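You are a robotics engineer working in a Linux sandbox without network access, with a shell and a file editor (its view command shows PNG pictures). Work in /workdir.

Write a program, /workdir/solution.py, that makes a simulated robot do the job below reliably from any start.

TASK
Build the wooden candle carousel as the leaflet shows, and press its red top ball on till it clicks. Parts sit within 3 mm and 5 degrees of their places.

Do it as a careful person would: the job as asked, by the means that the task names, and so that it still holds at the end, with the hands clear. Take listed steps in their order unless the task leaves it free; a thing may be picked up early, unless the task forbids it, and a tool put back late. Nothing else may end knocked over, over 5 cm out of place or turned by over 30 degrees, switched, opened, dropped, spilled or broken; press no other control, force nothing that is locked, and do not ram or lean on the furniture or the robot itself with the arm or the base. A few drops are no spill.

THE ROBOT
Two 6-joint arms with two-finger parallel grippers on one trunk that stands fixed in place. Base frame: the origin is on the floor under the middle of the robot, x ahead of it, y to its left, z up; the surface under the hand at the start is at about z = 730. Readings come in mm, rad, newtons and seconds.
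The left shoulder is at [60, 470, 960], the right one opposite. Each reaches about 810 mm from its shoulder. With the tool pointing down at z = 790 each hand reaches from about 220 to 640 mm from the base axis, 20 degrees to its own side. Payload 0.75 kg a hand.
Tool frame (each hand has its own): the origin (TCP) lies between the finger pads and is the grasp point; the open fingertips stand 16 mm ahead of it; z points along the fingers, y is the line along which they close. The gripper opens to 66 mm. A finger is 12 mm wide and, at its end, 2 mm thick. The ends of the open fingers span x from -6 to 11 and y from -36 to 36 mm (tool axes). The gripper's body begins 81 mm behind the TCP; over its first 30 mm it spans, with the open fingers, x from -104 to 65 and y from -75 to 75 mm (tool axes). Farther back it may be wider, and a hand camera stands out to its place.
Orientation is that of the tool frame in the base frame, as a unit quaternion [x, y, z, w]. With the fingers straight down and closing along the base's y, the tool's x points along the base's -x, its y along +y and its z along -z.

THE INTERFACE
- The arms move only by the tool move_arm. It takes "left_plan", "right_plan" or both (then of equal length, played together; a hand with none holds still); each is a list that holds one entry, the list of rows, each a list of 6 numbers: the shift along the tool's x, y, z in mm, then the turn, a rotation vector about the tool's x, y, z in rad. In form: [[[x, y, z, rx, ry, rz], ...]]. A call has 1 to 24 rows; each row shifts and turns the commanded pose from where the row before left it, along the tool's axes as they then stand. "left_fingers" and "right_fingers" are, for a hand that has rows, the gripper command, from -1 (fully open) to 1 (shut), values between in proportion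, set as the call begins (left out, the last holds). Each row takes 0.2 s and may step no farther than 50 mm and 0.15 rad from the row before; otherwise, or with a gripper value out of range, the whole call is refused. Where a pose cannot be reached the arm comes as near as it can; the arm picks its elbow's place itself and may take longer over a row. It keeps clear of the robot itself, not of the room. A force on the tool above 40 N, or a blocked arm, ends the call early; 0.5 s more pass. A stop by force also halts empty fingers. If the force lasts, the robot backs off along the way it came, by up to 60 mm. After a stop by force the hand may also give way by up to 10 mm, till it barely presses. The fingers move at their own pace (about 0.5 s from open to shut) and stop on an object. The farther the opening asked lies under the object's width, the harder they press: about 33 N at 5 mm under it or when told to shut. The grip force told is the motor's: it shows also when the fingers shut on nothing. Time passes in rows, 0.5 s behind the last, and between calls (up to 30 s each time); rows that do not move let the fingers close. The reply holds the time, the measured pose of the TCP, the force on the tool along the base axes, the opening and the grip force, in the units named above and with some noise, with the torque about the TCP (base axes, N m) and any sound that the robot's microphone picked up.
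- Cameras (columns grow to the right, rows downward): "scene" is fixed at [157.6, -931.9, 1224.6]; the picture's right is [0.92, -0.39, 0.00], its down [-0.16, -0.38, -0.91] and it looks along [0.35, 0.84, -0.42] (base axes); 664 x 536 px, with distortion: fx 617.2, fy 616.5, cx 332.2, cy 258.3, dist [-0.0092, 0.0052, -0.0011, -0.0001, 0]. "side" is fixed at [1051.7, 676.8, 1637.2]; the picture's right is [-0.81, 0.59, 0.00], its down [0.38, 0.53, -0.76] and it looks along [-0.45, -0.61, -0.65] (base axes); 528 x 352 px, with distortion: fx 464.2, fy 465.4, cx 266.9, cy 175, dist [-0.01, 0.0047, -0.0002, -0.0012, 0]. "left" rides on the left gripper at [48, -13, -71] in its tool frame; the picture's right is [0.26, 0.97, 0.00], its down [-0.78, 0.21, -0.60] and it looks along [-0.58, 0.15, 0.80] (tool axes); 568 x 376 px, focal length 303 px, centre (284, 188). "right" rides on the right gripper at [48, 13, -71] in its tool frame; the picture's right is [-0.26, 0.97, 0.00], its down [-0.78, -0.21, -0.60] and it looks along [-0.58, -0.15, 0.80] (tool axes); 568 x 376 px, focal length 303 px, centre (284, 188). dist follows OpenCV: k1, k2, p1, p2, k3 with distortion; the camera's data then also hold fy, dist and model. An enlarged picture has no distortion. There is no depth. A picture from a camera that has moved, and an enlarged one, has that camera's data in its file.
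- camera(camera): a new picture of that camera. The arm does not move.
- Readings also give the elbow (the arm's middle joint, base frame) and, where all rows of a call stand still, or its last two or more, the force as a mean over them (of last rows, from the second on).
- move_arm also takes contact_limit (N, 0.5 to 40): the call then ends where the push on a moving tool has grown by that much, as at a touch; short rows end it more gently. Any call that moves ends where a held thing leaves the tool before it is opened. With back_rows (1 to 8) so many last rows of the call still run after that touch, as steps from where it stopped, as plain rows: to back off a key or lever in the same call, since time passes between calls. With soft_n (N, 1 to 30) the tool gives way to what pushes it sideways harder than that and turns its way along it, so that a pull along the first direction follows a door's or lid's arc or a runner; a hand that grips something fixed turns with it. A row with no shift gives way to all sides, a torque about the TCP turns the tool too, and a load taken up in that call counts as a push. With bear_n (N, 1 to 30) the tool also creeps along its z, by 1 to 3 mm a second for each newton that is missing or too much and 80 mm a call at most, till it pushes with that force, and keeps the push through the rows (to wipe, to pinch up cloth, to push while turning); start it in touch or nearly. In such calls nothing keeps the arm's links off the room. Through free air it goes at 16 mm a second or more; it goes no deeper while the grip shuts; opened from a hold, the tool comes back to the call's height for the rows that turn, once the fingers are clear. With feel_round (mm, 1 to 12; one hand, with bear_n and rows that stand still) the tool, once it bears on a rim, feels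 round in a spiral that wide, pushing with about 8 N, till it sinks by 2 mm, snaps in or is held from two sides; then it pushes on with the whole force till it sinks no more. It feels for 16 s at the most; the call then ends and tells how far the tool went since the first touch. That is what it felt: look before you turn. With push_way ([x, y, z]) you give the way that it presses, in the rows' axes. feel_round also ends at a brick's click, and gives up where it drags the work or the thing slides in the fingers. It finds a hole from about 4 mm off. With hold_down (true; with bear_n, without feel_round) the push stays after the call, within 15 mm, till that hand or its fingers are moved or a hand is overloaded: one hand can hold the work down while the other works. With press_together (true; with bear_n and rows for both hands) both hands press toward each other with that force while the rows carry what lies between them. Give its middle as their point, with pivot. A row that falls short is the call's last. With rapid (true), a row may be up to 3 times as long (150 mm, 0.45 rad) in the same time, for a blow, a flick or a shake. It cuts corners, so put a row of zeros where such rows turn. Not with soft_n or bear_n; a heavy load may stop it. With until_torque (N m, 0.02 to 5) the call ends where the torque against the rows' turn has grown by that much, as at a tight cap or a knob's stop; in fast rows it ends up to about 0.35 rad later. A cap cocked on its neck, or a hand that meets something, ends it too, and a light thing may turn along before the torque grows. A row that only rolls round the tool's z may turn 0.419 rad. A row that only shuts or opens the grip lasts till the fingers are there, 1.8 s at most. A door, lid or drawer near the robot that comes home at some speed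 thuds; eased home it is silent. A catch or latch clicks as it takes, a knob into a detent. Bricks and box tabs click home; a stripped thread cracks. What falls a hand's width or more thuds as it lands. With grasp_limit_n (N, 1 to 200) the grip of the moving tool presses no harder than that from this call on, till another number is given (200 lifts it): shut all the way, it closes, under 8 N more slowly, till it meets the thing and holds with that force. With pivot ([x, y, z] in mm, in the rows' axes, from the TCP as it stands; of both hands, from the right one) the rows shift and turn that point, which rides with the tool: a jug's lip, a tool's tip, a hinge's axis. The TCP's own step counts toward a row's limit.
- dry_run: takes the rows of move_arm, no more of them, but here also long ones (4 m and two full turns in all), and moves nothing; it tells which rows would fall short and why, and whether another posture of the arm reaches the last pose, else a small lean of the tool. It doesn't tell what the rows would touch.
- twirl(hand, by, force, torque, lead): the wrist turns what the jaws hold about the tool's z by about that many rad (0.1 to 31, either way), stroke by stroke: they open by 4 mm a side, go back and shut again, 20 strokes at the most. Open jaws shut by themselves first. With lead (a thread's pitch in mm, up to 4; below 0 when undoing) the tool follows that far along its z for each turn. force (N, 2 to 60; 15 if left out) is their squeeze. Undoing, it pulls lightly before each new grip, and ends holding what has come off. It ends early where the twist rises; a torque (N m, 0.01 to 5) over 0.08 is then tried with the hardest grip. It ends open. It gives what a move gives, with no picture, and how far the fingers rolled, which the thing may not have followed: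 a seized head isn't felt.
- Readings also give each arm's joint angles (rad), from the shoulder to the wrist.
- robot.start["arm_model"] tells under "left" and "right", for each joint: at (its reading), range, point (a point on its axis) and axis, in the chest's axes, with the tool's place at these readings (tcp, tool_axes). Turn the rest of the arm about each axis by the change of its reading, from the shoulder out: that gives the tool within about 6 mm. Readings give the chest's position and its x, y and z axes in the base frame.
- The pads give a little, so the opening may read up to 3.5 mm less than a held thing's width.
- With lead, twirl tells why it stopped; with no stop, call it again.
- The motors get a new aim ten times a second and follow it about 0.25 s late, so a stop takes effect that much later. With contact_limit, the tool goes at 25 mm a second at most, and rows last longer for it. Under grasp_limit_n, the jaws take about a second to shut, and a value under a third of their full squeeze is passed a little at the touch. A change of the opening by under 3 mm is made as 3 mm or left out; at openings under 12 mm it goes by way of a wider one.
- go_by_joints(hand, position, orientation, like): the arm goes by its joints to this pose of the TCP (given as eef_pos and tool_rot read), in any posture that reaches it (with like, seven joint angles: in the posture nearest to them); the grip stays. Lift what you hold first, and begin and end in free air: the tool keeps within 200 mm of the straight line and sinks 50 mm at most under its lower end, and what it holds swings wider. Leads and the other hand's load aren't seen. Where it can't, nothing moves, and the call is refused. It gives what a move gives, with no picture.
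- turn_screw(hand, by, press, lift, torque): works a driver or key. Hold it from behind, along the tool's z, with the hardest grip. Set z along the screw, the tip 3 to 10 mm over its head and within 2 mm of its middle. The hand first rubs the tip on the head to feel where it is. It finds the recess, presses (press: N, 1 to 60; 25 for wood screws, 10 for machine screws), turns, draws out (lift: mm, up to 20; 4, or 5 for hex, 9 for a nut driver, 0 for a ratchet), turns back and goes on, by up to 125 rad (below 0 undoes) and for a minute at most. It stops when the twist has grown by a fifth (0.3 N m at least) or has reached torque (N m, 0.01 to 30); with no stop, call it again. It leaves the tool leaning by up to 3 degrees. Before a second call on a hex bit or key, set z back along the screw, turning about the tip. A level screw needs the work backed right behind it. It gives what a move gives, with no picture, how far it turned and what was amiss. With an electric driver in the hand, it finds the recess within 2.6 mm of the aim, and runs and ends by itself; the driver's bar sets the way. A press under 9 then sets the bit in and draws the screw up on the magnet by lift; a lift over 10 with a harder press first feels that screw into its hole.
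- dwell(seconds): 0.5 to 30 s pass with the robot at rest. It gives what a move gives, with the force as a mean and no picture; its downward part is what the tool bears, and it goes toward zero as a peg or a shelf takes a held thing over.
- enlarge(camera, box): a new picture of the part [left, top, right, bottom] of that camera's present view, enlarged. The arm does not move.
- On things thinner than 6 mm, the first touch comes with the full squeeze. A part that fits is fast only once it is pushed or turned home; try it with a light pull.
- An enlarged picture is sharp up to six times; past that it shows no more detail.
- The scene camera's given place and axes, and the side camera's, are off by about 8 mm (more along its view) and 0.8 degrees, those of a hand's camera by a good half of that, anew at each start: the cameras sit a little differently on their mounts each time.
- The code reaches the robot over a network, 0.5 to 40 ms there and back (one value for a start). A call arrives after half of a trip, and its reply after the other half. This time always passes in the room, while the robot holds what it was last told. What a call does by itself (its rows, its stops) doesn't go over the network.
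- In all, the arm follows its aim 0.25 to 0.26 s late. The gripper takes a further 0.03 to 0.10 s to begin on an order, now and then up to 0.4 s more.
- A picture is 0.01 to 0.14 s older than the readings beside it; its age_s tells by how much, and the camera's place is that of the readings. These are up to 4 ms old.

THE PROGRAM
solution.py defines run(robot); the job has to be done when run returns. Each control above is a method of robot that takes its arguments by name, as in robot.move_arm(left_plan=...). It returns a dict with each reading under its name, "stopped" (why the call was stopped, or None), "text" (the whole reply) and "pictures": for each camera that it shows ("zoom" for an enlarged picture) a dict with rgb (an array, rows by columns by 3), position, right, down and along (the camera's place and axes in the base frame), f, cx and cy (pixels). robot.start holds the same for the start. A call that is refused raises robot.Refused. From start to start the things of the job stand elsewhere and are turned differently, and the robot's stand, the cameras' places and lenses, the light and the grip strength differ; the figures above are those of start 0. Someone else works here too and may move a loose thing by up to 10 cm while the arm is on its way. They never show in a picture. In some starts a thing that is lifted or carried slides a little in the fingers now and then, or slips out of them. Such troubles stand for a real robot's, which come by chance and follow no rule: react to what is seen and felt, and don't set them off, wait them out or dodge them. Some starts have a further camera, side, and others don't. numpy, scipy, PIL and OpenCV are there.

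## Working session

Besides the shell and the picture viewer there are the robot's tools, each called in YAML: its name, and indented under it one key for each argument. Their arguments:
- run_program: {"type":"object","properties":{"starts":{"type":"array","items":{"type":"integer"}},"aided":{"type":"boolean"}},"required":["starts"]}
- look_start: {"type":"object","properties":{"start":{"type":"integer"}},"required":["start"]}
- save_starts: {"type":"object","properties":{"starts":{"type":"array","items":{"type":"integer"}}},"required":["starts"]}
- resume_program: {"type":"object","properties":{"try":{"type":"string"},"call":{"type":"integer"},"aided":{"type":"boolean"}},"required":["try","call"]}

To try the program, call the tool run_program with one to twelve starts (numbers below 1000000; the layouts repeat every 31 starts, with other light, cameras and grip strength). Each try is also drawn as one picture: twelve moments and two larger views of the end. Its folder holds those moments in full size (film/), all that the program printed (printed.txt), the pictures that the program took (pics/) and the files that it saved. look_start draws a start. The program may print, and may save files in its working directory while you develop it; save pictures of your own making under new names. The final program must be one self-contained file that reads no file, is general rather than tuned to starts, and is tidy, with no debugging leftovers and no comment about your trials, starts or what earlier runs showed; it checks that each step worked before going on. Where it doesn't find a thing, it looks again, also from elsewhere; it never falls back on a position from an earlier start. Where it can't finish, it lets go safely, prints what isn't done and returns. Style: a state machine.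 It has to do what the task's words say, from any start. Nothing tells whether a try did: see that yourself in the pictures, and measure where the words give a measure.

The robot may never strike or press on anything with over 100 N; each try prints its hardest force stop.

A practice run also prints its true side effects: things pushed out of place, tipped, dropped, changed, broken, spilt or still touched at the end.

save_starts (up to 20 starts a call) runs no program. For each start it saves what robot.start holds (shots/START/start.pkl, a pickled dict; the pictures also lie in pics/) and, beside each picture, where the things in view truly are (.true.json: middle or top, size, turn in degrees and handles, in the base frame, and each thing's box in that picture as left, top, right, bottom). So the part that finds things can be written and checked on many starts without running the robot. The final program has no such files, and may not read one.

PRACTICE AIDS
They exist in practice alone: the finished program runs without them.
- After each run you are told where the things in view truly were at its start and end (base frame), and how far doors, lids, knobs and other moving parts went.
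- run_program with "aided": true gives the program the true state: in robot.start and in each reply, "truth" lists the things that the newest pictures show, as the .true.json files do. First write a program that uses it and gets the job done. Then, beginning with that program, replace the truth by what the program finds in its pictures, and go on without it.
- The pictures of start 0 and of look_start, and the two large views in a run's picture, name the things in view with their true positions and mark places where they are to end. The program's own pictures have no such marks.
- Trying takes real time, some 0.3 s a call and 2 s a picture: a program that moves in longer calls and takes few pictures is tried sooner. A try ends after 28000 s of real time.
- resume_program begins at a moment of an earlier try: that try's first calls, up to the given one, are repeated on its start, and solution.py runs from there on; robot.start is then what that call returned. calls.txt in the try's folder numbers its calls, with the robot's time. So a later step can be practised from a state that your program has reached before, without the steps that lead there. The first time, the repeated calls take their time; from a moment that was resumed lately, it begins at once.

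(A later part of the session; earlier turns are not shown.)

```bash
cd /workdir && cat dev/i_plan.py dev/f_space.py
```

```text
# ---------------------------------------------------------------- what goes where, and how it is held

class Place:
    """Where a part belongs: its pose on the thing that bears it, and the heights over it at which it threads in."""

    def __init__(self, kind, host, T, *gates):
        self.kind, self.host, self.T, self.gates, self.depth = kind, host, T, gates, gates[0]


PLACES = ([Place("turntable", "base", stood(0, 0, 17.8, 60 * DEG), 10.2)]
          + [Place("tree", "turntable", pose(polar(PEG_RING, a, 17.8)), 7.2) for a in THIRDS]
          + [Place("post", "base", pose(polar(SOCKET_RING, a, 18.45)), 9.6) for a in THIRDS]
          + [Place("frame", "base", stood(0, 0, 152.9), 45.4, 18.7, 9.6)]
          + [Place("candle", "base", pose(polar(CUP_RING, a + np.pi, 16.25)), 12.75) for a in THIRDS]
          + [Place("hub", "turntable", stood(0, 0, 153.8, -30 * DEG), 26.7)]
          + [Place("vane", "hub", spin(a) @ stood(SLOT_RING, 0, 18), 11.4) for a in SIXTHS]
          + [Place("ball", "turntable", stood(0, 0, 173.5), 7.0)])
HOVER, STAND_OFF, LIFT = 16.0, 42.0, 30.0      # over a place, short of a grasp, and out of a holder
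PLAY = 12.0                                    # how much wider than a part the fingers open
HANDOVER_COST, TURNING_COST, DETOUR_COST = 5.0, 2.0, 25.0
# Ways to take a part, each with its cost, the fingers' play, and the degrees by which they lean to one side.
MAKESHIFTS = [(0, PLAY, 0), (1.5, 7, 0)] + [(cost, play, side * lean) for cost, play, lean in [(2, 11, 14), (3.5, 8, 20), (5, 9, 27)]
                                            for side in (-1, 1)]
ORIENTATIONS = Rotation.random(500, random_state=0).as_matrix()


class Grasps:
    """The ways to hold a kind of part: poses of the tool in its frame, apart from the turns that repeat its shape."""

    def __init__(self, kind, spots, tilts, reaches, sides=24):
        """Each spot is (x, z, width, cost); the tips go past it by one of the reaches. A round part is tried from so many sides."""
        shape, repeats = SHAPES[kind], LOOKS[kind][2] or sides
        self.turns = spin(np.arange(repeats) * 2 * np.pi / repeats)
        round_spot = spots[0][0] == 0
        k, tilt, reach, offset, flip = grid(range(len(spots)), np.multiply(tilts, DEG), reaches,
                                            np.arange(0, 360 / repeats, 15 if round_spot else 360) * DEG, [0] if round_spot else [0, np.pi])
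        x, z, self.width, cost = np.array(spots, float)[k].T
        self.pad = np.column_stack([PAD_X + 0 * x, 0 * x, TIP - reach])
        self.T = spin(offset) @ pose(np.c_[x, 0 * x, z], axis_turn(1, np.pi + tilt)) @ spin(flip) @ pose(-self.pad)
        self.cost = cost + 0.25 * tilt ** 2 + 0.2 * (max(reaches) - reach)
        skin = cKDTree(shape.skin)
        for i, T in enumerate(self.T):
            for back, extra in ((0, 3), (10, PLAY), (20, PLAY), (35, PLAY)):
                points = apply(T, hand_points(self.width[i] + extra) - back * Z)
                if (skin.query(points)[0] - HAND_SPHERES[:, 3]).min() < 0.3:
                    self.cost[i] = np.inf
        keep = np.isfinite(self.cost)
        self.T, self.width, self.pad, self.cost = self.T[keep], self.width[keep], self.pad[keep], self.cost[keep]


TILTS = np.arange(-105, 106, 15)
GRASPS = {
    "turntable": Grasps("turntable", [(0, 135, 10, 0), (0, 90, 10, 0.2)], TILTS, [8]),
    "tree": Grasps("tree", [(0, 23.5, 20.2, 0), (0, 34.5, 16.4, 1.0)], TILTS, [6]),
    "post": Grasps("post", [(0, 126, 14.1, 0), (0, 72, 14.3, 0.3)], TILTS, [8, 4]),
    "frame": Grasps("frame", [(27, 5, 15.8, 0), (37, 5, 15.8, 0.4)], TILTS, [5]),
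    "candle": Grasps("candle", [(0, 50, 13.9, 0), (0, 57, 13.9, 0.2), (0, 32, 13.9, 0.5)], np.arange(-90, 91, 7.5), [8, 4], 72),
    "hub": Grasps("hub", [(0, 10, 54, 0)], np.arange(-180, 180, 15), [6, 3]),
    "vane": Grasps("vane", [(25, 4.7, 12.2, 0), (15, 4.7, 12.2, 0), (35, 4.7, 12.2, 0.4), (5, 4.7, 12.2, 0.7)],
                   np.arange(-180, 180, 15), [4.7, 1]),
    "ball": Grasps("ball", [(0, 21.4, 21.8, 0), (0, 6, 14.1, 2)], np.arange(-135, 136, 15), [6, 3]),
}


def crowding(gap):
    """The cost of working with so little room (mm)."""
    with np.errstate(divide="ignore"):
        return np.where(gap > 1.2, 4 / gap + 14 / gap ** 2, np.inf)


def work_cost(space, tools, widths, rise, play=PLAY):
    """The cost of working at each pose of the tool, from which it also backs off and rises."""
    arm, shape = space.arm, tools.shape[:-2]
    tools, widths = tools.reshape(-1, 4, 4), np.broadcast_to(widths, shape).ravel()
    ways = [tools @ pose(-back * Z) for back in (0, 15, STAND_OFF)] + [shifted(tools, share * rise * Z) for share in (0.4, 1)]
    q = arm.solve(np.array(ways))
    cost = arm.strain(q).max(0)
    cost[~(abs(q - q[0]).max((0, 2)) < 0.8)] = np.inf
    gap = np.full(len(cost), np.inf)
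    for width in np.unique(widths):
        for postures, slack in zip(q, (0, 0.5, 3, 0, 1)):
            some = np.isfinite(cost) & (widths == width) & (gap > 1.2)
            if some.any():
                gap[some] = np.minimum(gap[some], space.clearance(postures[some], min(width + play, OPEN)) - slack)
    return (cost + crowding(gap)).reshape(shape)


def best_stroke(room, rotor, angle):
    """How to turn a rotor by as much of an angle as one stroke can: the angle, and the hold on it or on what it bears."""
    handles = room.built("vane") or [rotor] if rotor.name == "hub" else room.built("ball") * room.clicked + [rotor]
    shares = np.linspace(0, 1, int(abs(angle) / (22 * DEG)) + 2)[1:]
    best = (np.inf, 0, None)
    for arm in room.arms:
        fixed = Space(room, arm, [rotor, *room.riders(rotor)], False)
        for part in handles:
            grasps = GRASPS[part.name]
            tools = part.T @ grasps.turns @ grasps.T[:, None]
            costs = work_cost(Space(room, arm, [part], False), tools, grasps.width[:, None], 0) + grasps.cost[:, None]
            i, k = np.unravel_index(np.argsort(costs, None)[:min(150, np.isfinite(costs).sum())], costs.shape)
            cost, before = costs[i, k], arm.solve(tools[i, k])
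            for share in shares if len(i) else ():
                turned = nudged(tools[i, k], np.r_[0, 0, 0, angle * share * Z], rotor.p)
                q = arm.solve(turned)
                cost = np.where(abs(q - before).max(1) < 0.9, np.maximum(cost, work_cost(fixed, turned, grasps.width[i], 0)), np.inf)
                before, n = q, np.argmin(cost)
                best = min(best, (cost[n] + 8 * (1 - share), angle * share, Hold(arm, part, i[n], k[n])), key=first)
    return best[1:]


PARTED, SADDLE = 7.0, np.array([-16.6, 0, 4.7])     # fingers so far apart ride on a ball whose middle lies there


def best_press(room, ball):
    """The hand, and its pose, in which the lower edges of the parted fingers ride on the ball."""
    tilt, azimuth = grid(np.array([62, 68, 74]) * DEG, np.arange(36) * 10 * DEG)
    middle, best = apply(ball.T, 21.4 * Z), (np.inf, None, None)
    tools = pose(middle, axis_turn(2, azimuth) @ axis_turn(1, np.pi + tilt)) @ pose(-SADDLE)
    for arm in room.arms:
        costs = work_cost(Space(room, arm, [ball], False), tools, PARTED, 25, 0) + 3 * abs(tilt - 68 * DEG)
        for k in np.flatnonzero(np.isfinite(costs)):
            q = arm.solve(tools[k])
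            lean = arm.lean(q, -31 * Z, middle)
            best = min(best, (costs[k] + arm.strain(q + lean) + 8 * np.linalg.norm(lean), arm, tools[k]), key=first)
    note("press plan", best[0])  #dev
    if best[1] is None:
        raise Setback("no way to press the ball")
    return best[1:]


def best_lay(room, hold):
    """The pose of the tool at which a held part lies best on a free spot of a tray."""
    part, space = hold.part, Space(room, hold.arm, mind_other_arm=False)
    spots = np.vstack([apply(room.furniture[tray].T, np.column_stack(grid(np.arange(-100, 81, 30), np.arange(-90, 61, 30), [0])))
                       for tray in TRAYS])
    poses = np.vstack([np.vstack(lying(room, part.name, spot)) for spot in spots])
    gap, turns = space.cloud.query(apply(poses, part.shape.skin[::12]))[0].min(1), GRASPS[part.name].turns
    tools = (shifted(poses[gap > 6], 1.5 * Z)[:, None] @ turns @ hold.T).reshape(-1, 4, 4)
    awkward = np.repeat((30 / gap + 2 * (1 - poses[:, 2, 2]))[gap > 6], len(turns))
    some = np.argsort(hold.arm.strain(hold.arm.solve(tools)) + awkward)[:3000]
    cost = work_cost(space, tools[some], hold.width, LIFT) + awkward[some]
    if not np.isfinite(cost).any():
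        raise Setback(f"no room to lay the {part.name} down")
    return tools[some[np.argmin(cost)]]


class Hold:
    """One hand's grasp on a part."""

    def __init__(self, arm, part, i, k, skew=np.eye(4), play=PLAY):
        grasps = GRASPS[part.name]
        self.arm, self.part, self.index = arm, part, i
        self.T, self.width, self.pad = skew @ grasps.turns[k] @ grasps.T[i], grasps.width[i], grasps.pad[i]
        self.opened = min(self.width + play, OPEN)

    @property
    def tool(self):
        return self.part.T @ self.T


class Planner:
    """Chooses hands, grasps and places for one kind of part, as the room stands."""

    def __init__(self, room, kind, may_turn=False):
        self.room, self.kind, self.grasps = room, kind, GRASPS[kind]
        self.places = [place for place in PLACES if place.kind == kind and all(part.place is not place for part in room.parts)]
        self.spaces = {arm: Space(room, arm, [a.held for a in room.arms], False) for arm in room.arms}
        self.offers = {}
        host, angles = room.built(self.places[0].host)[0], np.zeros(1)
        if may_turn and kind in ("tree", "vane"):
            angles = np.arange(-180, 180, ROTORS[host.name] / DEG / 2).round() * DEG
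        costs = {arm: [] for arm in room.arms}
        for angle in angles:
            room.spin(host, angle)
            extra = angle and TURNING_COST * (0.7 + abs(angle) / 3 + abs(wrap(angle / ROTORS[host.name], 1)))
            for arm in room.arms:
                costs[arm].append(self.seat_costs(arm, self.grasps.T, self.grasps.width).min(2) + extra)
            room.spin(host, -angle)
        which = list(range(len(self.places)))
        if host is room.base:                          # the hardest place goes first, while its neighbours are still out of the way
            which = [np.argmax(np.min(list(costs.values()), (0, 1, 2)))]
        self.places, costs = [self.places[k] for k in which], {arm: np.array(costs[arm])[..., which].min(2) for arm in room.arms}
        # For each hand and grasp: the cost of building the part in, and the rotor's turn that this needs.
        self.final = {arm: np.min(costs[arm], 0) + self.grasps.cost for arm in room.arms}
        self.angle = {arm: np.take(angles, np.argmin(costs[arm], 0)) for arm in room.arms}

    def seat_costs(self, arm, grasps, widths):
        """For each grasp, place and turn, the cost of building the part in."""
        seats = np.array([self.room.seat(place) for place in self.places])
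        space = Space(self.room, arm, [a.held for a in self.room.arms], False)
        tools = seats[:, None] @ self.grasps.turns @ grasps[:, None, None]
        return work_cost(space, tools, widths[:, None, None], self.places[0].depth + HOVER)

    def best_seat(self, arm):
        """For the part in this hand: the cost, the place, and the part's turn in it."""
        costs = self.seat_costs(arm, inv(arm.grip)[None], np.array([arm.hold.width]))[0]
        j, k = np.unravel_index(np.argmin(costs), costs.shape)
        return costs[j, k], self.places[j], self.grasps.turns[k]

    def picks(self, arm, part, spurned):
        """For each grasp, the cost of taking a part by it, and the hold. Where room is short, the fingers
        open less, and come at a vane from one side."""
        grasps, space, best = self.grasps, Space(self.room, arm, [part], False), {}
        for extra, play, lean in MAKESHIFTS[:2 if self.kind != "vane" else None]:
            if sum(cost < 3 + extra for cost, _ in best.values()) >= 12:
                break
            skew = nudged(np.eye(4), np.r_[0, 0, 0, lean * DEG * X], 4.7 * Z)
            tools = part.T @ skew @ grasps.turns @ grasps.T[:, None]
            costs = extra + work_cost(Space(self.room, arm, [], False) if lean else space, tools, grasps.width[:, None], LIFT, play)
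            for tool in spurned:
                costs += 3 * (abs(tools - tool) * [1, 1, 1, 0.04] < 0.3).all((-1, -2))
            for i, k in enumerate(costs.argmin(1)):
                if costs[i, k] < best.get(i, (np.inf,))[0]:
                    best[i] = costs[i, k], Hold(arm, part, i, k, skew, play)
        return best.values()

    def best_pick(self, parts, spurned=()):
        """The cheapest way to get one of the parts to a place: its cost, the first hold, and the rotor's turn."""
        best, starts, detour = (np.inf, None, 0), {}, DETOUR_COST + np.min(list(self.final.values()))
        for part in parts:
            for arm in self.room.arms:
                for cost, hold in self.picks(arm, part, spurned):
                    i = hold.index
                    best = min(best, (cost + self.final[arm][i], hold, self.angle[arm][i]), (cost + detour, hold, 0), key=first)
                    starts[arm, i] = min(starts.get((arm, i), (np.inf,)), (cost + self.grasps.cost[i], hold), key=first)
        cost, hold, _, onward = self.best_handover(starts.values(), best[0])
        return best if hold is None else (cost, hold, self.angle[onward.arm][onward.index])

    def best_handover(self, starts, limit):
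        """The cheapest way under a limit from one of the holds, each with its cost, by way of the other hand.

        Returns the cost, the first hold, the posture in which it offers the part, and the second hold."""
        best, tries = (limit, None, None, None), 0
        pairs = [(cost + HANDOVER_COST + final, hold, j) for cost, hold in starts
                 for j, final in enumerate(self.final[self.room.other(hold.arm)]) if final < np.inf]
        for cost, hold, j in sorted(pairs, key=first):
            if cost + 2.5 > best[0] or tries > (10 if best[1] else 80):
                break
            poses = inv(hold.T) @ self.grasps.turns @ self.grasps.T[j]
            gaps = self.hand_gaps(hold.width + 6, poses, min(self.grasps.width[j] + PLAY, OPEN))
            ks = [k for k in np.argsort(-gaps)[:8] if gaps[k] > 1.2]
            if ks and cost + 1 + crowding(gaps.max()) < best[0]:
                tries += 1
                extra, q, n = self.meeting(hold, poses[ks], crowding(gaps[ks]))
                best = min(best, (cost + extra, hold, q, Hold(self.room.other(hold.arm), hold.part, j, ks[n])), key=first)
        return best

    @staticmethod
    def hand_gaps(width, poses, other_width):
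        """The least gap between a hand and another at each pose in its frame, also as either one backs off."""
        gaps, own = np.full(len(poses), np.inf), hand_points(width)
        for own_back, back in ((0, 0), (0, 15), (0, STAND_OFF), (15, 0), (STAND_OFF, 0)):
            for k in np.flatnonzero(gaps > 1.2):
                apart = cdist(apply(poses[k], hand_points(other_width) - back * Z), own - own_back * Z)
                gaps[k] = min(gaps[k], (apart - HAND_SPHERES[:, 3] - HAND_SPHERES[:, 3:4]).min() - (own_back + back) / 12)
        return gaps

    def meeting(self, hold, takes, extra):
        """The cost of the best posture in which to offer a part, that posture, and which of the taker's poses suits it."""
        giver, taker = hold.arm, self.room.other(hold.arm)
        if giver not in self.offers:
            spots = self.room.base.p + np.column_stack(grid([-140, -70], [-130, 0, 130], [110, 180, 290]))
            offers = (pose(spots[:, None], ORIENTATIONS) @ pose(-TIP * Z)).reshape(-1, 4, 4)
            cost = work_cost(self.spaces[giver], offers, 20, 0) + (offers[:, 2, 3] - TABLE) / 250
            self.offers[giver] = offers[cost < 3.5], cost[cost < 3.5]
        offers, cost = self.offers[giver]
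        tools = offers[:, None] @ takes
        cost = cost[:, None] + extra
        guess = cost + taker.strain(taker.solve(tools))
        m, n = np.unravel_index(np.argsort(guess, None)[:min(80, np.isfinite(guess).sum())], guess.shape)
        if not len(m):
            return np.inf, None, 0
        q, limbs = giver.solve(offers[m]), slice(len(HAND_SPHERES) - 14, None)
        apart = np.linalg.norm(giver.points(q, 30)[:, limbs, None] - taker.points(taker.solve(tools[m, n]), 30)[:, None, limbs], axis=-1)
        gap = np.minimum((apart - RADII[limbs, None] - RADII[limbs]).min((1, 2)),
                         self.spaces[giver].clearance(q, 30, apply(inv(hold.T), hold.part.shape.skin[::6])))
        total = cost[m, n] + work_cost(self.spaces[taker], tools[m, n], 20, 0) + crowding((gap - 8) / 2)
        k = np.argmin(total)
        return total[k], q[k], n[k]


# ---------------------------------------------------------------- free space

REST = np.array([0.0, -0.55, 1.65, 0.0, 1.5, 0.0])
ROBOT_STAND = np.column_stack(grid(np.arange(0, 161, 20), np.arange(-600, 601, 20), [790, 835]))
# Far from the fingertips the hand's place is less sure, so a gap there counts for less.
SURENESS = 1 / (1 + np.r_[np.linalg.norm(HAND_SPHERES[:, :3] - TIP * Z, axis=1), [250] * (len(RADII) - len(HAND_SPHERES))] / 100)


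class Space:
    """The room as it stands, for one arm to move in."""

    def __init__(self, room, arm, without=(), mind_other_arm=True):
        self.room, self.arm = room, arm
        other = room.other(arm)
        bodies = [b for b in room.bodies() if b is not arm.held and b not in without]
        self.cloud = cKDTree(np.vstack([apply(b.T, b.shape.skin) for b in bodies] + [ROBOT_STAND]))
        self.spheres = other.spheres() if mind_other_arm else np.c_[other.points(REST, OPEN), RADII]

    def gaps(self, points, radii):
        """How far spheres lie from the things, the table and the other arm."""
        flat, radii = points.reshape(-1, 3), np.broadcast_to(radii, points.shape[:-1]).ravel()
        gap = np.minimum(self.cloud.query(flat, distance_upper_bound=90)[0], flat[:, 2] + 1 - self.room.floor(flat, radii))
        near = cdist(flat, self.spheres[-16:, :3]).min(1) < 260
        if near.any():
            gap[near] = np.minimum(gap[near], (cdist(flat[near], self.spheres[:, :3]) - self.spheres[:, 3]).min(1))
        return (gap - radii).reshape(points.shape[:-1])

    def clearance(self, q, width, load=None):
        """The least gap (mm) round the arm, and round the points of a load in its tool's frame, in each posture."""
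        points = self.arm.points(q, width)
        gap = (self.gaps(points, RADII) * SURENESS).min(-1)
        bracket, forearm = points[..., len(HAND_SPHERES) - 14:len(HAND_SPHERES) - 4, None, :], points[..., None, -9:-5, :]
        gap = np.minimum(gap, np.linalg.norm(bracket - forearm, axis=-1).min((-1, -2)) - 48)
        if load is not None:
            gap = np.minimum(gap, self.gaps(apply(self.arm.touch_up @ self.arm.model(q, self.arm.errors), load), 2.0).min(-1))
        return gap

    def route(self, goal, width, margin=12.0):
        """Postures that lead from the arm's present one to the goal with room to spare."""
        arm = self.arm
        load = None if arm.held is None else apply(arm.grip, arm.held.shape.skin[::4])
        nodes = [arm.q, goal, REST]
        for q in (arm.q, goal, (arm.q + goal) / 2):
            T = arm.model(q, arm.errors)
            nodes += [q + lift * np.array([0, -1, bend, 0, 0, 0]) for lift in (0.15, 0.35, 0.6) for bend in (0, 1)]
            nodes += [arm.solve(shifted(T, d)) for d in (50 * Z, 110 * Z, -60 * T[:3, 2], 60 * (Z - T[:3, 2]))]
        nodes = np.array(nodes[:2] + [q for q in nodes[2:] if np.isfinite(arm.strain(q))])
        gaps = self.clearance(nodes, width, load)
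        keep = (gaps > margin) | (np.arange(len(nodes)) < 2)
        nodes, needs = nodes[keep], np.minimum(gaps[keep] - 1.0, margin)
        places = arm.model(nodes, arm.errors)[:, :3, 3]
        lengths = np.maximum(cdist(places, places), 300 * cdist(nodes, nodes, "chebyshev")) + 25
        clear = set()
        while True:
            total, previous = dijkstra(lengths, indices=0, return_predecessors=True)
            if np.isinf(total[1]):
                raise Blocked(f"no free way for the {arm.hand} arm")
            chain_back = [1]
            while chain_back[-1]:
                chain_back.append(previous[chain_back[-1]])
            for a, b in zip(chain_back[1:], chain_back):
                share = np.linspace(0, 1, int(lengths[a, b] / 10))
                need = np.minimum(np.minimum(needs[a] + 0.1 * share * lengths[a, b], needs[b] + 0.1 * (1 - share) * lengths[a, b]), margin)
                if (a, b) not in clear and np.any(self.clearance(nodes[a] + np.outer(share, nodes[b] - nodes[a]), width, load) < need):
                    lengths[a, b] = lengths[b, a] = np.inf
                    break
                clear.add((a, b))
            else:
                stops = nodes[chain_back[::-1]]
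                return np.vstack([np.linspace(a, b, 12)[1:] for a, b in zip(stops, stops[1:])])
```

```bash
cd /workdir && cat dev/e_arm.py dev/c_parts.py dev/z_dev.py | cut -c1-200
```

```text
# ---------------------------------------------------------------- the arms

SHOULDERS = {"left": np.array([60.0, 470, 960]), "right": np.array([60.0, -470, 960])}
TIP, PAD_X, OPEN = 16.0, 3.5, 66.0      # fingertips ahead of the TCP, their middle beside it, widest opening


def finger_section(depth):
    """A finger's extent at a depth behind its tip: along x, and outward from the tip's inner face."""
    return (np.interp(depth, [0, 66, 89], [-1.4, -28.5, -20]), np.interp(depth, [0, 48, 66, 89], [8.4, 18, 27.5, 20]),
            0.11 * depth, np.interp(depth, [0, 46, 76], [1.6, 23, 27.5]))


def finger_shape(side):
    """The front of a finger as its own camera sees it."""
    sections = [(depth, finger_section(depth)) for depth in (0, 40)]
    shape = Shape().solid([(x, side * y, 14.5 - depth) for depth, s in sections for x in s[:2] for y in s[2:]], BLACK)
    shape.edges = shape.edges[shape.edges[:, 2] > -24]
    shape.edges[:, 13] = OUTLINE
    return shape.done()


def hand_spheres():
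    """Spheres (x, y, z, radius) that fill the shut hand, and the way each one moves as the fingers open."""
    rows = []
    for depth in (1, 3.5, 6.5, 10, 14.5, 20, 27, 36, 48, 62, 78):
        x0, x1, y0, y1 = finger_section(depth)
        r = (y1 - y0) / 2
        for x in np.linspace(x0 + 0.8 * r, x1 - 0.8 * r, 4 if depth < 7 or depth > 50 else 3):
            rows += [(x, side * (y0 + r), TIP - depth, r, side) for side in (-1, 1)]
    rows += [(x, y, -87, 16, 0) for x in (-8, 8) for y in np.linspace(-63, 63, 7)]
    rows += [(x, side * y, z, r, 0) for side in (-1, 1) for x, y, z, r in
             [(-26, 18, -100, 16), (22, 16, -96, 14), (52, 16, -86, 13), (-80, 8, -120, 21), (-97, 8, -110, 20)]]
    rows += [(-10, 0, -120, 30, 0), (-52, 0, -122, 20, 0), (0, 0, -160, 40, 0), (0, 0, -200, 40, 0)]
    return np.array(rows)


HAND_SPHERES = hand_spheres()
FOREARM_STOPS, UPPER_ARM_STOPS = np.linspace(0, 0.85, 7)[:, None], np.linspace(0, 0.8, 5)[:, None]
RADII = np.r_[HAND_SPHERES[:, 3], [36] * len(FOREARM_STOPS), [48] * len(UPPER_ARM_STOPS)]
STIFFNESS = np.array([43, 265, 227, 10.4, 37, 10.4])              # of the joints, in N m a rad
PLAY_OF_JOINTS = np.array([3.1, 12.3, 5.3, 3.4, 4.4, 4.5]) / 1000   # half of each one's dead band, unloaded
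JITTER = np.repeat([0.8, 0.0025], 3)                              # of the pose at which the motors aim
JOINT_SETS = np.column_stack(grid(*[[0, 1]] * 6))[1:]
LOCAL_SPREAD = np.array([0.9, 0.9, 0.9, 0.003, 0.003, 0.003])    # what the calibration leaves unexplained


def hand_points(width):
    return HAND_SPHERES[:, :3] + np.outer(HAND_SPHERES[:, 4], Y) * width / 2


def picture_pose(picture):
    R = Rotation.from_matrix(np.c_[picture["right"], picture["down"], picture["along"]]).as_matrix()
    return pose(picture["position"], R)


class Setback(Exception):
    """A step did not go as planned."""


class Blocked(Setback):
    """There is no way to a posture."""


class Stopped(Setback):
    """A move ended early."""

    def __init__(self, why, arm):
        super().__init__(why)
        self.arm = arm


class Arm:
    """One arm: where its hand truly is, and moves that allow for the friction in its joints."""

    # Calibration: joint offsets, the shift and turn of the arm's root, and those of the hand on the wrist.
    SPREAD = np.r_[[0.02, 0.015, 0.015, 0.06, 0.03, 0.035], [15, 15, 4], [0.008] * 3, [1.0] * 3, [0.008] * 3]
    # Servo: the shift and turn of the true command from the one reckoned, and each joint's play and bias.
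    SERVO_SPREAD = np.r_[[3] * 3, [0.006] * 3, [0.001, 0.003, 0.002, 0.001, 0.001, 0.001], [0.0005, 0.003, 0.002, 0.002, 0.002, 0.001]]

    def __init__(self, robot, hand, sounds):
        self.robot, self.hand, self.shoulder, self.sounds = robot, hand, SHOULDERS[hand], sounds
        self.errors, self.doubt = np.zeros(18), np.diag(self.SPREAD ** 2)
        self.outlooks = []                             # postures from which it has looked over the table
        self.touch_up = np.eye(4)                      # what the latest pictures added to the calibration
        self.read(robot.start)
        self.way = np.zeros(6)                         # which way each joint is being driven
        self.play, self.bias, self.servo_doubt = PLAY_OF_JOINTS.copy(), np.zeros(6), np.diag(self.SERVO_SPREAD ** 2)
        self.command = self.q + 0.8 * self.lead(self.q, 0)
        self.mount = inv(forward(self.shoulder, self.q)) @ picture_pose(robot.start["pictures"][hand])
        self.hold = None                               # how it holds a part
        self.trail = np.array([self.q])                # the postures of its latest move

    @property
    def held(self):
        return self.hold and self.hold.part

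    @property
    def grip(self):
        """The held part's pose in the tool's frame."""
        return inv(self.hold.T)

    def read(self, reply):
        """Takes the joint angles from a reply, sharpened by the finer reading of the tool's pose."""
        q = np.delete(reply[self.hand + "_joint angles"], 2) * MIRROR[self.hand]
        T = pose(reply[self.hand + "_eef_pos"], Rotation.from_quat(reply[self.hand + "_tool_rot"]).as_matrix())
        weight = 1 / np.repeat([0.08, 0.0007], 3)
        A = np.vstack([jacobian(self.shoulder, q) * weight[:, None], np.eye(6) / 0.0006])
        miss = step_between(forward(self.shoulder, q), T, T[:3, 3]) * weight
        self.q = q + np.linalg.lstsq(A, np.r_[miss, np.zeros(6)], rcond=None)[0]
        self.width = reply[self.hand + "_width"]
        self.sounds += re.findall(r"\b(click|snap|pop)\b", " ".join(re.findall(r"heard:.*", reply["text"])))

    # ---- where the hand is

    def model(self, q, errors):
        flange = nudged(forward(self.shoulder, q + errors[..., :6]), errors[..., 6:12], self.shoulder)
        return flange @ pose(errors[..., 12:15], turn(errors[..., 15:]))

    def slopes(self, q, about):
        """How the tool's pose, taken about a point, changes with each calibration value."""
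        varied = self.model(q, self.errors + 1e-5 * np.eye(18))
        return step_between(self.model(q, self.errors), varied, about).T / 1e-5

    @property
    def tool(self):
        return self.touch_up @ self.model(self.q, self.errors)

    def solve(self, T):
        """The joint readings at which the tool has these poses."""
        wrist = pose(self.errors[12:15], turn(self.errors[15:]))
        root = self.touch_up @ nudged(np.eye(4), self.errors[6:12], self.shoulder)
        return inverse(self.shoulder, inv(root) @ T @ inv(wrist)) - self.errors[:6]

    def strain(self, q):
        """How awkward postures are: 0 when easy, about 1 for each joint near its limit, infinite beyond."""
        wrist_out = UPPER_ARM * np.sin(q[..., 1:2] + UPPER_BEND) + FOREARM * np.sin(q[..., 1:2] + q[..., 2:3])
        room = np.concatenate([np.minimum(q - Q_MIN, Q_MAX - q) / [0.3, 0.2, 0.65, 0.5, 0.4, 0.5], wrist_out / 100 - 1.1], -1)
        with np.errstate(invalid="ignore"):
            cost = np.maximum(1 - room, 0) ** 2 @ [2, 2, 6, 2, 2, 2, 2] + 0.03 * q[..., 3] ** 2 + 0.01 * q[..., 5] ** 2
            return np.where(np.all(room > 0.08, -1), cost, np.inf)

    def points(self, q, width):
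        """The centres of the spheres that fill the arm, in one posture or many."""
        _, joints, _ = chain(self.shoulder, q + self.errors[:6])
        root, elbow, wrist = (joints[..., k:k + 1, :] + self.errors[6:9] for k in (0, 2, 3))
        hand = apply(self.touch_up @ self.model(q, self.errors), hand_points(width))
        return np.concatenate([hand, elbow + FOREARM_STOPS * (wrist - elbow), root + UPPER_ARM_STOPS * (elbow - root)], -2)

    def spheres(self):
        return np.c_[self.points(self.q, self.width), RADII]

    def camera(self):
        """The prior on the pose of the hand's camera."""
        body, about = Body(self.hand, None, self.tool @ self.mount), self.tool[:3, 3]
        J = self.slopes(self.q, about)
        prior = Prior(body, 0, 0, about)
        prior.root = np.linalg.cholesky(J @ self.doubt @ J.T + np.diag(LOCAL_SPREAD ** 2))
        return prior

    def sighted(self, prior):
        """Takes the camera's fitted pose as true for the moves that follow, and betters the calibration by it."""
        camera, before = prior.body, self.errors
        J = self.slopes(self.q, prior.about)
        expected = J @ self.doubt @ J.T + np.diag(LOCAL_SPREAD ** 2)
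        gain = self.doubt @ J.T @ np.linalg.inv(expected)
        for _ in range(3):
            miss = step_between(self.model(self.q, self.errors) @ self.mount, camera.T, prior.about)
            self.errors = before + gain @ (miss + J @ (self.errors - before))
        self.doubt = self.doubt - gain @ (expected - camera.spread) @ gain.T + np.diag((0.015 * self.SPREAD) ** 2)
        self.touch_up = camera.T @ inv(self.model(self.q, self.errors) @ self.mount)

    # ---- moves

    def lead(self, q, way):
        """How far the command must lie from each joint to drive it this way, or with 0 to leave it at rest."""
        T, points, axes = chain(self.shoulder, q)
        weights = [(7.8, (points[1] + points[2]) / 2, 2), (6.9, (points[2] + points[3]) / 2, 3), (2.9, points[3], 4),
                   (7.4, apply(T, [-15, 0, -115]), 6)]
        load = sum(w * np.cross(axes, points - p)[:, 2] * (np.arange(6) < n) for w, p, n in weights) / 1000
        return way * (self.play + abs(load) * [0, 0.001, 0.0007, 0, 0, 0]) - load * [0, 0.0031, 0.0013, 0.011, 0.0035, 0] + self.bias

    def learn(self, driven):
        """Betters the servo's values by where the driven joints have come to."""
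        J = jacobian(self.shoulder, self.command)
        to_joints = np.linalg.inv(J)
        about_shoulder = np.eye(6)
        about_shoulder[:3, 3:] = np.cross(np.eye(3), forward(self.shoulder, self.command)[:3, 3] - self.shoulder).T
        H = np.c_[to_joints @ about_shoulder, -np.diag(self.way), -np.eye(6)]
        noise = (to_joints * JITTER ** 2) @ to_joints.T + 1e-6 * np.eye(6)
        miss = (self.q + self.lead(self.q, self.way) - self.command)[driven]
        expected = (H @ self.servo_doubt @ H.T + noise)[np.ix_(driven, driven)]
        if miss @ np.linalg.solve(expected, miss) < 60:
            gain = self.servo_doubt @ H[driven].T @ np.linalg.inv(expected)
            change = gain @ miss
            self.command, self.play, self.bias = self.command + H[:, :6] @ change[:6], self.play + change[6:12], self.bias + change[12:]
            self.servo_doubt = self.servo_doubt - gain @ expected @ gain.T
        self.servo_doubt += np.diag((0.05 * self.SERVO_SPREAD) ** 2)

    def send(self, commands, **options):
        """Takes the command through these joint angles, one row each."""
        for k in range(0, len(commands), 24):
            batch = commands[k:k + 24]
            poses = forward(self.shoulder, np.vstack([self.command, batch]))
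            steps = inv(poses[:-1]) @ poses[1:]
            rows = np.c_[steps[:, :3, 3], rotvec(steps[:, :3, :3])]
            reply = self.robot.move_arm(**{self.hand + "_plan": [rows.tolist()]}, **options)
            self.read(reply)
            said(self, reply)  #dev
            self.command = batch[-1].copy()
            if reply["stopped"] or "out of reach" in reply["text"]:
                self.command, self.servo_doubt = self.q.copy(), np.diag((2 * self.SERVO_SPREAD) ** 2)
                raise Stopped(f"the {self.hand} arm stopped: {reply['stopped'] or 'out of reach'}", self)

    def follow(self, path, pace=44.0, free=True, **options):
        """Moves the joints from where they are through the given readings, at most `pace` mm a row."""
        path = np.vstack([self.q, path])
        poses = forward(self.shoulder, path)
        between = step_between(poses[:-1], poses[1:], poses[:-1, :3, 3])
        effort = np.max([np.linalg.norm(between[:, :3], axis=1) / pace, np.linalg.norm(between[:, 3:], axis=1) / 0.11,
                         abs(np.diff(path, axis=0)).max(1) / 0.14], 0)
        along = np.r_[0, np.cumsum(effort + 1e-9)]
        stops = np.linspace(0, along[-1], int(along[-1]) + 2)
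        path = np.column_stack([np.interp(stops, along, joint) for joint in path.T])
        steps = np.diff(path, axis=0)
        ways = np.sign(steps) * (abs(steps) > 0.0004 / len(steps))
        leads = np.array([self.lead(q, way) for q, way in zip(path[1:], ways)])
        slack = leads[0] - (self.command - self.q)
        commands = np.vstack([self.command + 0.8 * slack, path[1:] + leads])[int(len(steps) == 1):]
        self.trail, self.way = path, ways[-1]
        self.send(self.within_rows(commands), **options)
        logged(self, path, 1, free)  #dev
        driven = self.way * (path[-1] - path[max(len(path) - 4, 0)]) > 0.0025
        if free and driven.any():
            self.learn(driven)

    def retreat(self):
        """Goes back a little along a move that ended early."""
        reached = np.argmin(np.linalg.norm(self.trail - self.q, axis=1))
        self.follow(self.trail[[max(reached - 1, 0), max(reached - 2, 0)]], 12.0, False)

    def within_rows(self, commands):
        """The same commands, with any step that is too long for a row split up."""
        commands = np.vstack([self.command, commands])
        poses = forward(self.shoulder, commands)
        steps = step_between(poses[:-1], poses[1:], poses[:-1, :3, 3])
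        counts = np.maximum(np.linalg.norm(steps[:, :3], axis=1) / 49, np.linalg.norm(steps[:, 3:], axis=1) / 0.147)
        return np.vstack([np.linspace(a, b, int(n) + 2)[1:] for a, b, n in zip(commands, commands[1:], counts)])

    def line(self, start, goal):
        """Joint readings along the straight way between two poses of the tool."""
        step = step_between(start, goal, start[:3, 3])
        count = int(np.linalg.norm(step * [1, 1, 1, 100, 100, 100]) / 6) + 2
        return self.solve(nudged(start, np.linspace(0, 1, count)[1:, None] * step, start[:3, 3]))

    def glide(self, goal, pace=12.0, **options):
        """Moves the tool straight to a pose nearby."""
        path = self.line(self.tool, goal)
        if not np.all((path > Q_MIN - 0.04) & (path < Q_MAX + 0.04)) or abs(np.diff(np.vstack([self.q, path]), axis=0)).max() > 0.5:
            raise Setback(f"the {self.hand} arm cannot reach there")
        self.follow(path, pace, **options)

    def edge(self, goal, point, free=True):
        """One short move toward a pose, true at a point that rides with the tool.

        Only those joints are driven that do more good than their jitter does harm; friction holds the rest."""
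        here, weight = apply(self.tool @ inv(goal), point), np.array([1, 1, 0.6, 45, 45, 45])
        J = self.slopes(self.q, here)[:, :6] * weight[:, None] * JOINT_SETS[:, None]
        low, high = np.clip(Q_MIN - self.q, -0.2, 0), np.clip(Q_MAX - self.q, 0, 0.2)
        miss, steps, cure = step_between(self.tool, goal, here) * weight, 0, np.linalg.pinv(J, 1e-3)
        for _ in range(2):
            steps = np.clip(steps + (cure @ miss[..., None])[..., 0], low, high)
            miss = step_between(self.touch_up @ self.model(self.q + steps, self.errors), goal, point) * weight
        jitter = np.sum((J @ np.linalg.inv(jacobian(self.shoulder, self.q)) * JITTER) ** 2, (1, 2))
        doubt = np.sum(np.sum(J ** 2, 1) * (self.play * np.where(steps * self.way > 0, 0.1, 0.3)) ** 2, 1)
        best = np.argmin(np.sum(miss ** 2, 1) + 0.6 * jitter + doubt + 0.03 * JOINT_SETS.sum(1))
        self.follow([self.q + steps[best]], 8.0, free)

    def reach(self, goal, point, within):
        """Glides to a pose, and edges on while a point that rides with the tool misses its place."""
        self.glide(goal, 8.0)
        for _ in range(3):
            if np.linalg.norm(apply(self.tool @ inv(goal), point) - point) > within:
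                self.edge(goal, point)

    def lean(self, q, force, point):
        """How far the command must lie beyond the joints for the hand to bear on a point with a force (N)."""
        torque = np.cross(point - forward(self.shoulder, q)[:3, 3], force)
        return jacobian(self.shoulder, q).T @ np.r_[force, torque] / 1000 / STIFFNESS

    def push(self, force, point, rows=5):
        """Leans on a point with a force for a moment."""
        lean = self.lean(self.q, force, point + forward(self.shoulder, self.q)[:3, 3] - self.tool[:3, 3])
        pressed = self.q + self.lead(self.q, np.clip(lean / 0.004, -1, 1)) + lean
        self.trail = np.array([self.q])
        self.send(self.within_rows(np.vstack([np.linspace(self.command, pressed, rows), pressed, pressed])))
        self.send(self.within_rows(np.linspace(pressed, self.q + self.lead(self.q, 0), 3)))

    def fingers(self, width, rows=1):
        """Sets the opening while the arm stands still; 0 shuts the fingers on what is between them."""
        self.send(np.tile(self.command, (rows, 1)), **self.opening(width))

    def opening(self, width):
        return {self.hand + "_fingers": float(np.clip(1 - 2 * width / OPEN, -1, 1))}


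# ---------------------------------------------------------------- the things (mm)
# Each part's frame has z up as it is built in, with the origin at its foot; a
# vane's origin is where its peg meets its stem, with x toward the blade.

THIRDS = np.arange(3) * 120 * DEG
SIXTHS = np.arange(6) * 60 * DEG
TABLE, TRAY_TOP, BASE_TOP = 730.0, 8.0, 16.0
SOCKET_RING, CUP_RING, PEG_RING, SLOT_RING = 58.0, 75.0, 26.0, 17.85


def arc(r, z, radius, start, stop, n=4):
    return [(r + radius * np.cos(a), z + radius * np.sin(a)) for a in np.linspace(start, stop, n + 1) * DEG]


def mirrored(points, axis):
    """The points together with their images in the plane across an axis."""
    return np.vstack([points, np.multiply(points, 1 - 2 * axis)])


def base_shape():
    shape = Shape().lathe([(0, 0)] + arc(88.6, 6.4, 6.4, -90, -22.5, 3) + [(95, 6.4, ANY)]
                          + arc(88.4, 9.4, 6.6, 0, 90) + [(0, 16)], WOOD, sides=200)
    shape.lathe([(13, 16), (11.9, 16), (11.9, 28), (4.4, 28), (3.2, 26.8), (3.2, 23)], BRASS)
    for a in THIRDS:
        shape.lathe([(11, 16, ANY), (9.95, 16), (9.95, 28), (5.15, 28), (4.2, 27, ANY), (4.2, 23)], WOOD, polar(SOCKET_RING, a))
        shape.lathe([(11.8, 16), (14.45, 17.8), (9.75, 17.8), (9.75, 29), (8.35, 29), (7.3, 28), (7.3, 24)], BRASS,
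                    polar(CUP_RING, a + np.pi))
    return shape.done()


def turntable_shape():
    shape = Shape().lathe([(0, 0), (2, 0), (3, 1), (3, 10.2)], ANY, sides=24)
    shape.lathe([(0, 10.2)] + arc(38.4, 11.7, 1.5, -90, 0, 3) + arc(38.4, 16.3, 1.5, 0, 90, 3) + [(0, 17.8)], WHITE, sides=120)
    shape.lathe([(5, 17.8), (5, 153.8), (2.8, 153.8, ANY), (2.8, 179.5, ANY), (1.8, 180.5, ANY), (0, 180.5)], WOOD,
                sides=32, crease=60 * DEG)
    for a in THIRDS:
        shape.lathe([(2.95, 17.8), (2.95, 24), (2, 25), (0, 25)], WOOD, polar(PEG_RING, a), sides=24, crease=60 * DEG)
    return shape.done()


def tree_shape():
    tiers = [(10, 11.1), (11, 11.7), (7.65, 23.5), (10.1, 23.55), (5.45, 34.5), (8.2, 34.55), (3.3, 45.5), (5.4, 45.55), (0, 59)]
    return Shape().lathe([(0, 0, ANY), (7.8, 0, ANY), (7.8, 11.1)] + tiers, GREEN).done()


def post_shape():
    lower = [(0, 0), (3, 0), (4, 1), (4, 9.55), (7.05, 9.55), (7.05, 14.5), (7.05, 17.5), (7.05, 21.9),
             (5.1, 24.9), (6.8, 29.1), (5.1, 33.2), (6.4, 51.8), (7.15, 70.5)]
    profile = lower + [(r, 144 - z) for r, z in lower[::-1]]
    for band in (5, 12, 19):
        profile[band] += (ANY,)
    return Shape().lathe(profile, WOOD, sides=32, crease=60 * DEG).done()


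def frame_shape():
    shape = Shape().lathe([(7.15, 0), (16, 0), (16, 10), (7.15, 10), (6, 9)], WOOD, sides=60)
    for a in THIRDS:
        shape.lathe([(5.65, 0), (12, 0), (12, 10), (5.65, 10), (4.5, 9)], WOOD, polar(SOCKET_RING, a), sides=60)
        shape.bar((9, -7.9, 0), (51, 7.9, 10), 0.5, WOOD, spin(a))
        shape.patch(apply(spin(a), [(19, -2, 10), (43, -2, 10), (43, 2, 10), (19, 2, 10)]), Z, ANY, WOOD)
    level = shape.edges[:, :3] * [1, 1, 0] + 5 * Z
    holes = np.array([0 * Z] + [polar(SOCKET_RING, a) for a in THIRDS]) + 5 * Z
    by_hole = np.linalg.norm(level[:, None] - holes, axis=2).min(1) < 7.4
    shape.edges = shape.edges[~shape.inside(level, -0.7).any(1) | by_hole | (shape.edges[:, 14] == ANY)]
    return shape.done()


def candle_shape():
    return Shape().lathe([(0, 0), (6, 0), (6.95, 1), (6.95, 61.8), (2, 69.8), (0, 69.8)], RED, crease=60 * DEG).done()


def hub_shape():
    shape = Shape().lathe([(0, 0), (26, 0), (27, 1), (27, 17), (26, 18), (2.9, 18, BLACK), (2.9, 13)], RED, sides=100, crease=60 * DEG)
    for a in SIXTHS:
        shape.patch(apply(spin(a), [(12.65, -3.2, 18), (23.05, -3.2, 18), (23.05, 3.2, 18), (12.65, 3.2, 18)]), Z, ANY, RED)
    return shape.done()


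def vane_shape():
    shape = Shape().bar((-5, -6.1, 0), (40.3, 6.1, 9.4), 0.5, WOOD).bar((-5, -3, -11.35), (5, 3, 1), 0.5, WOOD)
    outline = [(x, y, 1.1) for x, y in [(34.6, 7.95)] + arc(90.4, 11.2, 8.1, 0, 100, 5)]
    return shape.solid(apply(pose(4.8 * Z, turn(27 * DEG * X)), mirrored(mirrored(outline, Y), Z)), WOOD).done()


def ball_shape():
    return Shape().lathe([(0, 0), (7.05, 0), (7.05, 13.1)] + arc(0, 21.4, 10.9, -45, 90, 15), RED, crease=60 * DEG).done()


def tray_shape():
    shape = Shape().bar((-150, -130, 0), (150, 130, TRAY_TOP), 1.0, ANY, pitch=2.0)
    shape.skin = shape.skin[:0]                        # clearance takes a tray's board as a raised floor
    return shape


def stand_tray_shape():
    """The tray in which the candles, the posts and the turntable stand, beside the frame's rails."""
    shape = tray_shape()
    for at in [(x, y) for x in (-110, -45) for y in (-80, 0, 80)]:
        shape.lathe([(10, 8), (10, 18.5), (0, 18.5)], ANY, at, sides=24)
    shape.lathe([(14, 8), (14, 19), (0, 19)], ANY, (90, -75), sides=24)
    for x in (40, 100):
        shape.bar((x - 3, -16, 8), (x + 3, 120, 16), 0.3, ANY)
    return shape.done()


def rack_tray_shape():
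    """The tray with the rack for the vanes and the pegs for the trees."""
    shape = tray_shape()
    shape.bar((-138, 95, 8), (138, 113, 24), 0.3, ANY).bar((-138, 26, 8), (138, 32, 20), 0.3, ANY)
    for at in [(45, -100), (45, -45), (105, -72)]:
        shape.lathe([(2.5, 8), (2.5, 12.5), (0, 12.5)], ANY, at, sides=12)
    return shape.done()


def leaflet_shape():
    return Shape().bar((0, -213, -3), (300, 213, 0), 0.3, WHITE, pose(2 * Z, turn(-61.5 * DEG * Y)), pitch=2.5).done()


SHAPES = {"base": base_shape(), "turntable": turntable_shape(), "tree": tree_shape(), "post": post_shape(),
          "frame": frame_shape(), "candle": candle_shape(), "hub": hub_shape(), "vane": vane_shape(),
          "ball": ball_shape(), "stand tray": stand_tray_shape(), "rack tray": rack_tray_shape(),
          "leaflet": leaflet_shape()}


# ---- dev only
import pickle as _pk, os as _os, time as _tm, json as _js, sys as _sys, re as _re
np.set_printoptions(suppress=True, linewidth=220, precision=2)
DEV = dict(calls=0, out=None, t0=_tm.time(), sim=0.0, looks=0, cfg={})


def note(*a):
    if DEV['out']:
        print('[%d %.0fs %.0fr]' % (DEV['calls'], DEV['sim'], _tm.time() - DEV['t0']), *[np.round(np.array(x, float), 2).tolist() if isinstance(x, (float, np.floating, tuple)) else x for x in a], file


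def miss(A, B, about):
    return (step_between(B, A, about) * [1, 1, 1, 1 / DEG, 1 / DEG, 1 / DEG]).round(1).tolist()


def tilt_of(hold):
    T = hold.T
    return int(round(np.arctan2(np.hypot(T[0, 2], T[1, 2]), -T[2, 2]) / DEG)) * (1 if T[2, 0] > 0 else -1)


def said(arm, reply):
    if DEV['cfg'].get('raw') and reply['stopped']: note('stopped', reply['stopped'])
    extra = [l for l in reply['text'].split('\n') if l and not _re.match(r'(time_s|left_|right_|chest|truth|\w+ joints allow)', l)]
    if extra: note('said', arm.hand, extra)
    if DEV['cfg'].get('forces'): note('force', reply[arm.hand + '_wrist_force'], reply[arm.hand + '_width'])


def logged(arm, path, driven, free):
    if DEV['out']:
        with open('moves.txt', 'a') as f:
            print(HANDS.index(arm.hand), int(free), int(arm.hold is not None), *path[0], *path[-1], *arm.command, *arm.q, *(arm.way * driven), *(path[-1] - path[-2]), file=f)


def sketch(look):
    ims = []
    for v in look.views:
        im = np.clip(v.rgb, 0, 255).astype(np.uint8)[..., ::-1].copy()
        for c in contours([v], look.others + [look.part], look.bodies, 300):
            c.scan(4); ok = ((abs(c.offset) < 1.6) & (c.merit > 0.25)).any(1)
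            for u, o in zip(c.origin, ok):
                col = ((0, 255, 0) if o else (0, 0, 255)) if c.body is look.part else ((255, 255, 0) if o else (255, 0, 255))
                cv2.circle(im, tuple((u * 16).astype(int)), 16, col, -1, cv2.LINE_AA, 4)
        cv2.putText(im, v.camera.name, (3, 14), 0, 0.5, (0, 255, 255), 1)
        ims.append(cv2.resize(im, (568, 376), interpolation=cv2.INTER_AREA))
    while len(ims) % 3: ims.append(ims[0] * 0)
    return np.vstack([np.hstack(ims[k:k + 3]) for k in range(0, len(ims), 3)])


def looked(look):
    per = ['%s%.2f/%d' % (v.camera.name[:2], *agreement([v], [look.part], look.bodies)) for v in look.views]
    low = sorted((s, int(n), b.name) for b in look.others for s, n in [agreement(look.wide, [b], look.bodies)] if n > 2 * b.shape.radius + 100)[:1]
    note('look', look.part.name, '%.2f' % agreement(look.views, [look.part], look.bodies)[0], ' '.join(per), 'low', *['%.2f/%d %s' % l for l in low], 'sd', np.sqrt(np.diag(look.part.spread))[:3].round
    if DEV['out']:
        cv2.imwrite('look%04d.jpg' % DEV['calls'], sketch(look), [cv2.IMWRITE_JPEG_QUALITY, 85])


class _Counting:
    def __init__(self, robot): self._r = robot
    def __getattr__(self, name):
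        f = getattr(self._r, name)
        if name in ('start', 'Refused'): return f
        def call(**kw):
            DEV['calls'] += 1
            r = f(**kw)
            DEV['sim'] = r.get('time_s', DEV['sim'])
            return r
        return call


def _ids():
    table = {'place%d' % k: p for k, p in enumerate(PLACES)}
    table.update({'shape' + k: s for k, s in SHAPES.items()})
    table.update({'class' + k: c for k, c in globals().items() if isinstance(c, type) and c.__module__ == Job.__module__})
    return table


def dump_job(job, path):
    back = {id(v): k for k, v in _ids().items()}
    class P(_pk.Pickler):
        def persistent_id(self, o):
            if o is job.room.robot: return 'robot'
            if o is job.room.lenses: return 'lenses'
            return back.get(id(o))
    with open(path, 'wb') as f: P(f, 1).dump(job)


def load_job(path, robot):
    table = _ids(); table['robot'] = robot
    table['lenses'] = _pk.load(open(_os.path.dirname(path) + '/lenses.pkl', 'rb'))
    class U(_pk.Unpickler):
        def persistent_load(self, k): return table[k]
    return U(open(path, 'rb')).load()


def checkpoint(job):
    note('=====', job.state)
    dump_job(job, 'ck%04d_%s.pkl' % (DEV['calls'], job.state))
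    cfg = DEV['cfg']
    built = sum(bool(p.place) for p in job.room.parts)
    DEV['states'] = DEV.get('states', 0) + 1
    if built >= cfg.get('until', 99) or DEV['states'] > cfg.get('states', 9999) or _os.path.exists('/workdir/STOP'):
        raise _Stop()


class _Stop(Exception):
    pass


def run(robot):
    DEV['out'] = open('log.txt', 'w')
    cfg = DEV['cfg'] = _js.load(open('/workdir/cfg.json'))
    robot = _Counting(robot)
    if cfg.get('resume'):
        job = load_job('/workdir/' + cfg['resume'], robot)
        DEV['calls'] = int(_re.search(r'ck(\d+)', cfg['resume']).group(1))
        for a in job.room.arms: a.__dict__.setdefault('trail', np.array([a.q])); a.sounds = job.room.__dict__.setdefault('sounds', [])
        for k, v in dict(setback=None, setbacks=0, turns=0, best=0, spurned=[], inspected=False).items(): job.__dict__.setdefault(k, v)
        if cfg.get('state'): job.state = cfg['state']
    else:
        job = Job(robot)
    _pk.dump(job.room.lenses, open('lenses.pkl', 'wb'))
    try:
        if cfg.get('script'): exec(open('/workdir/' + cfg['script']).read(), dict(globals(), job=job, room=job.room, robot=robot))
        else: job.run()
    except _Stop: pass
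    except Exception:
        import traceback; traceback.print_exc(file=DEV['out']); DEV['out'].flush(); print('crashed')
    for b in job.room.bodies() if job.room.base else []:
        if b.place or b is job.room.base: note('end', b.name, apply(inv(job.room.base.T), b.p).round(1).tolist() if b.place else b.p.round(1).tolist(), 'tilt %.1f' % (angle_between(b.up, Z) / DEG), 'h
```

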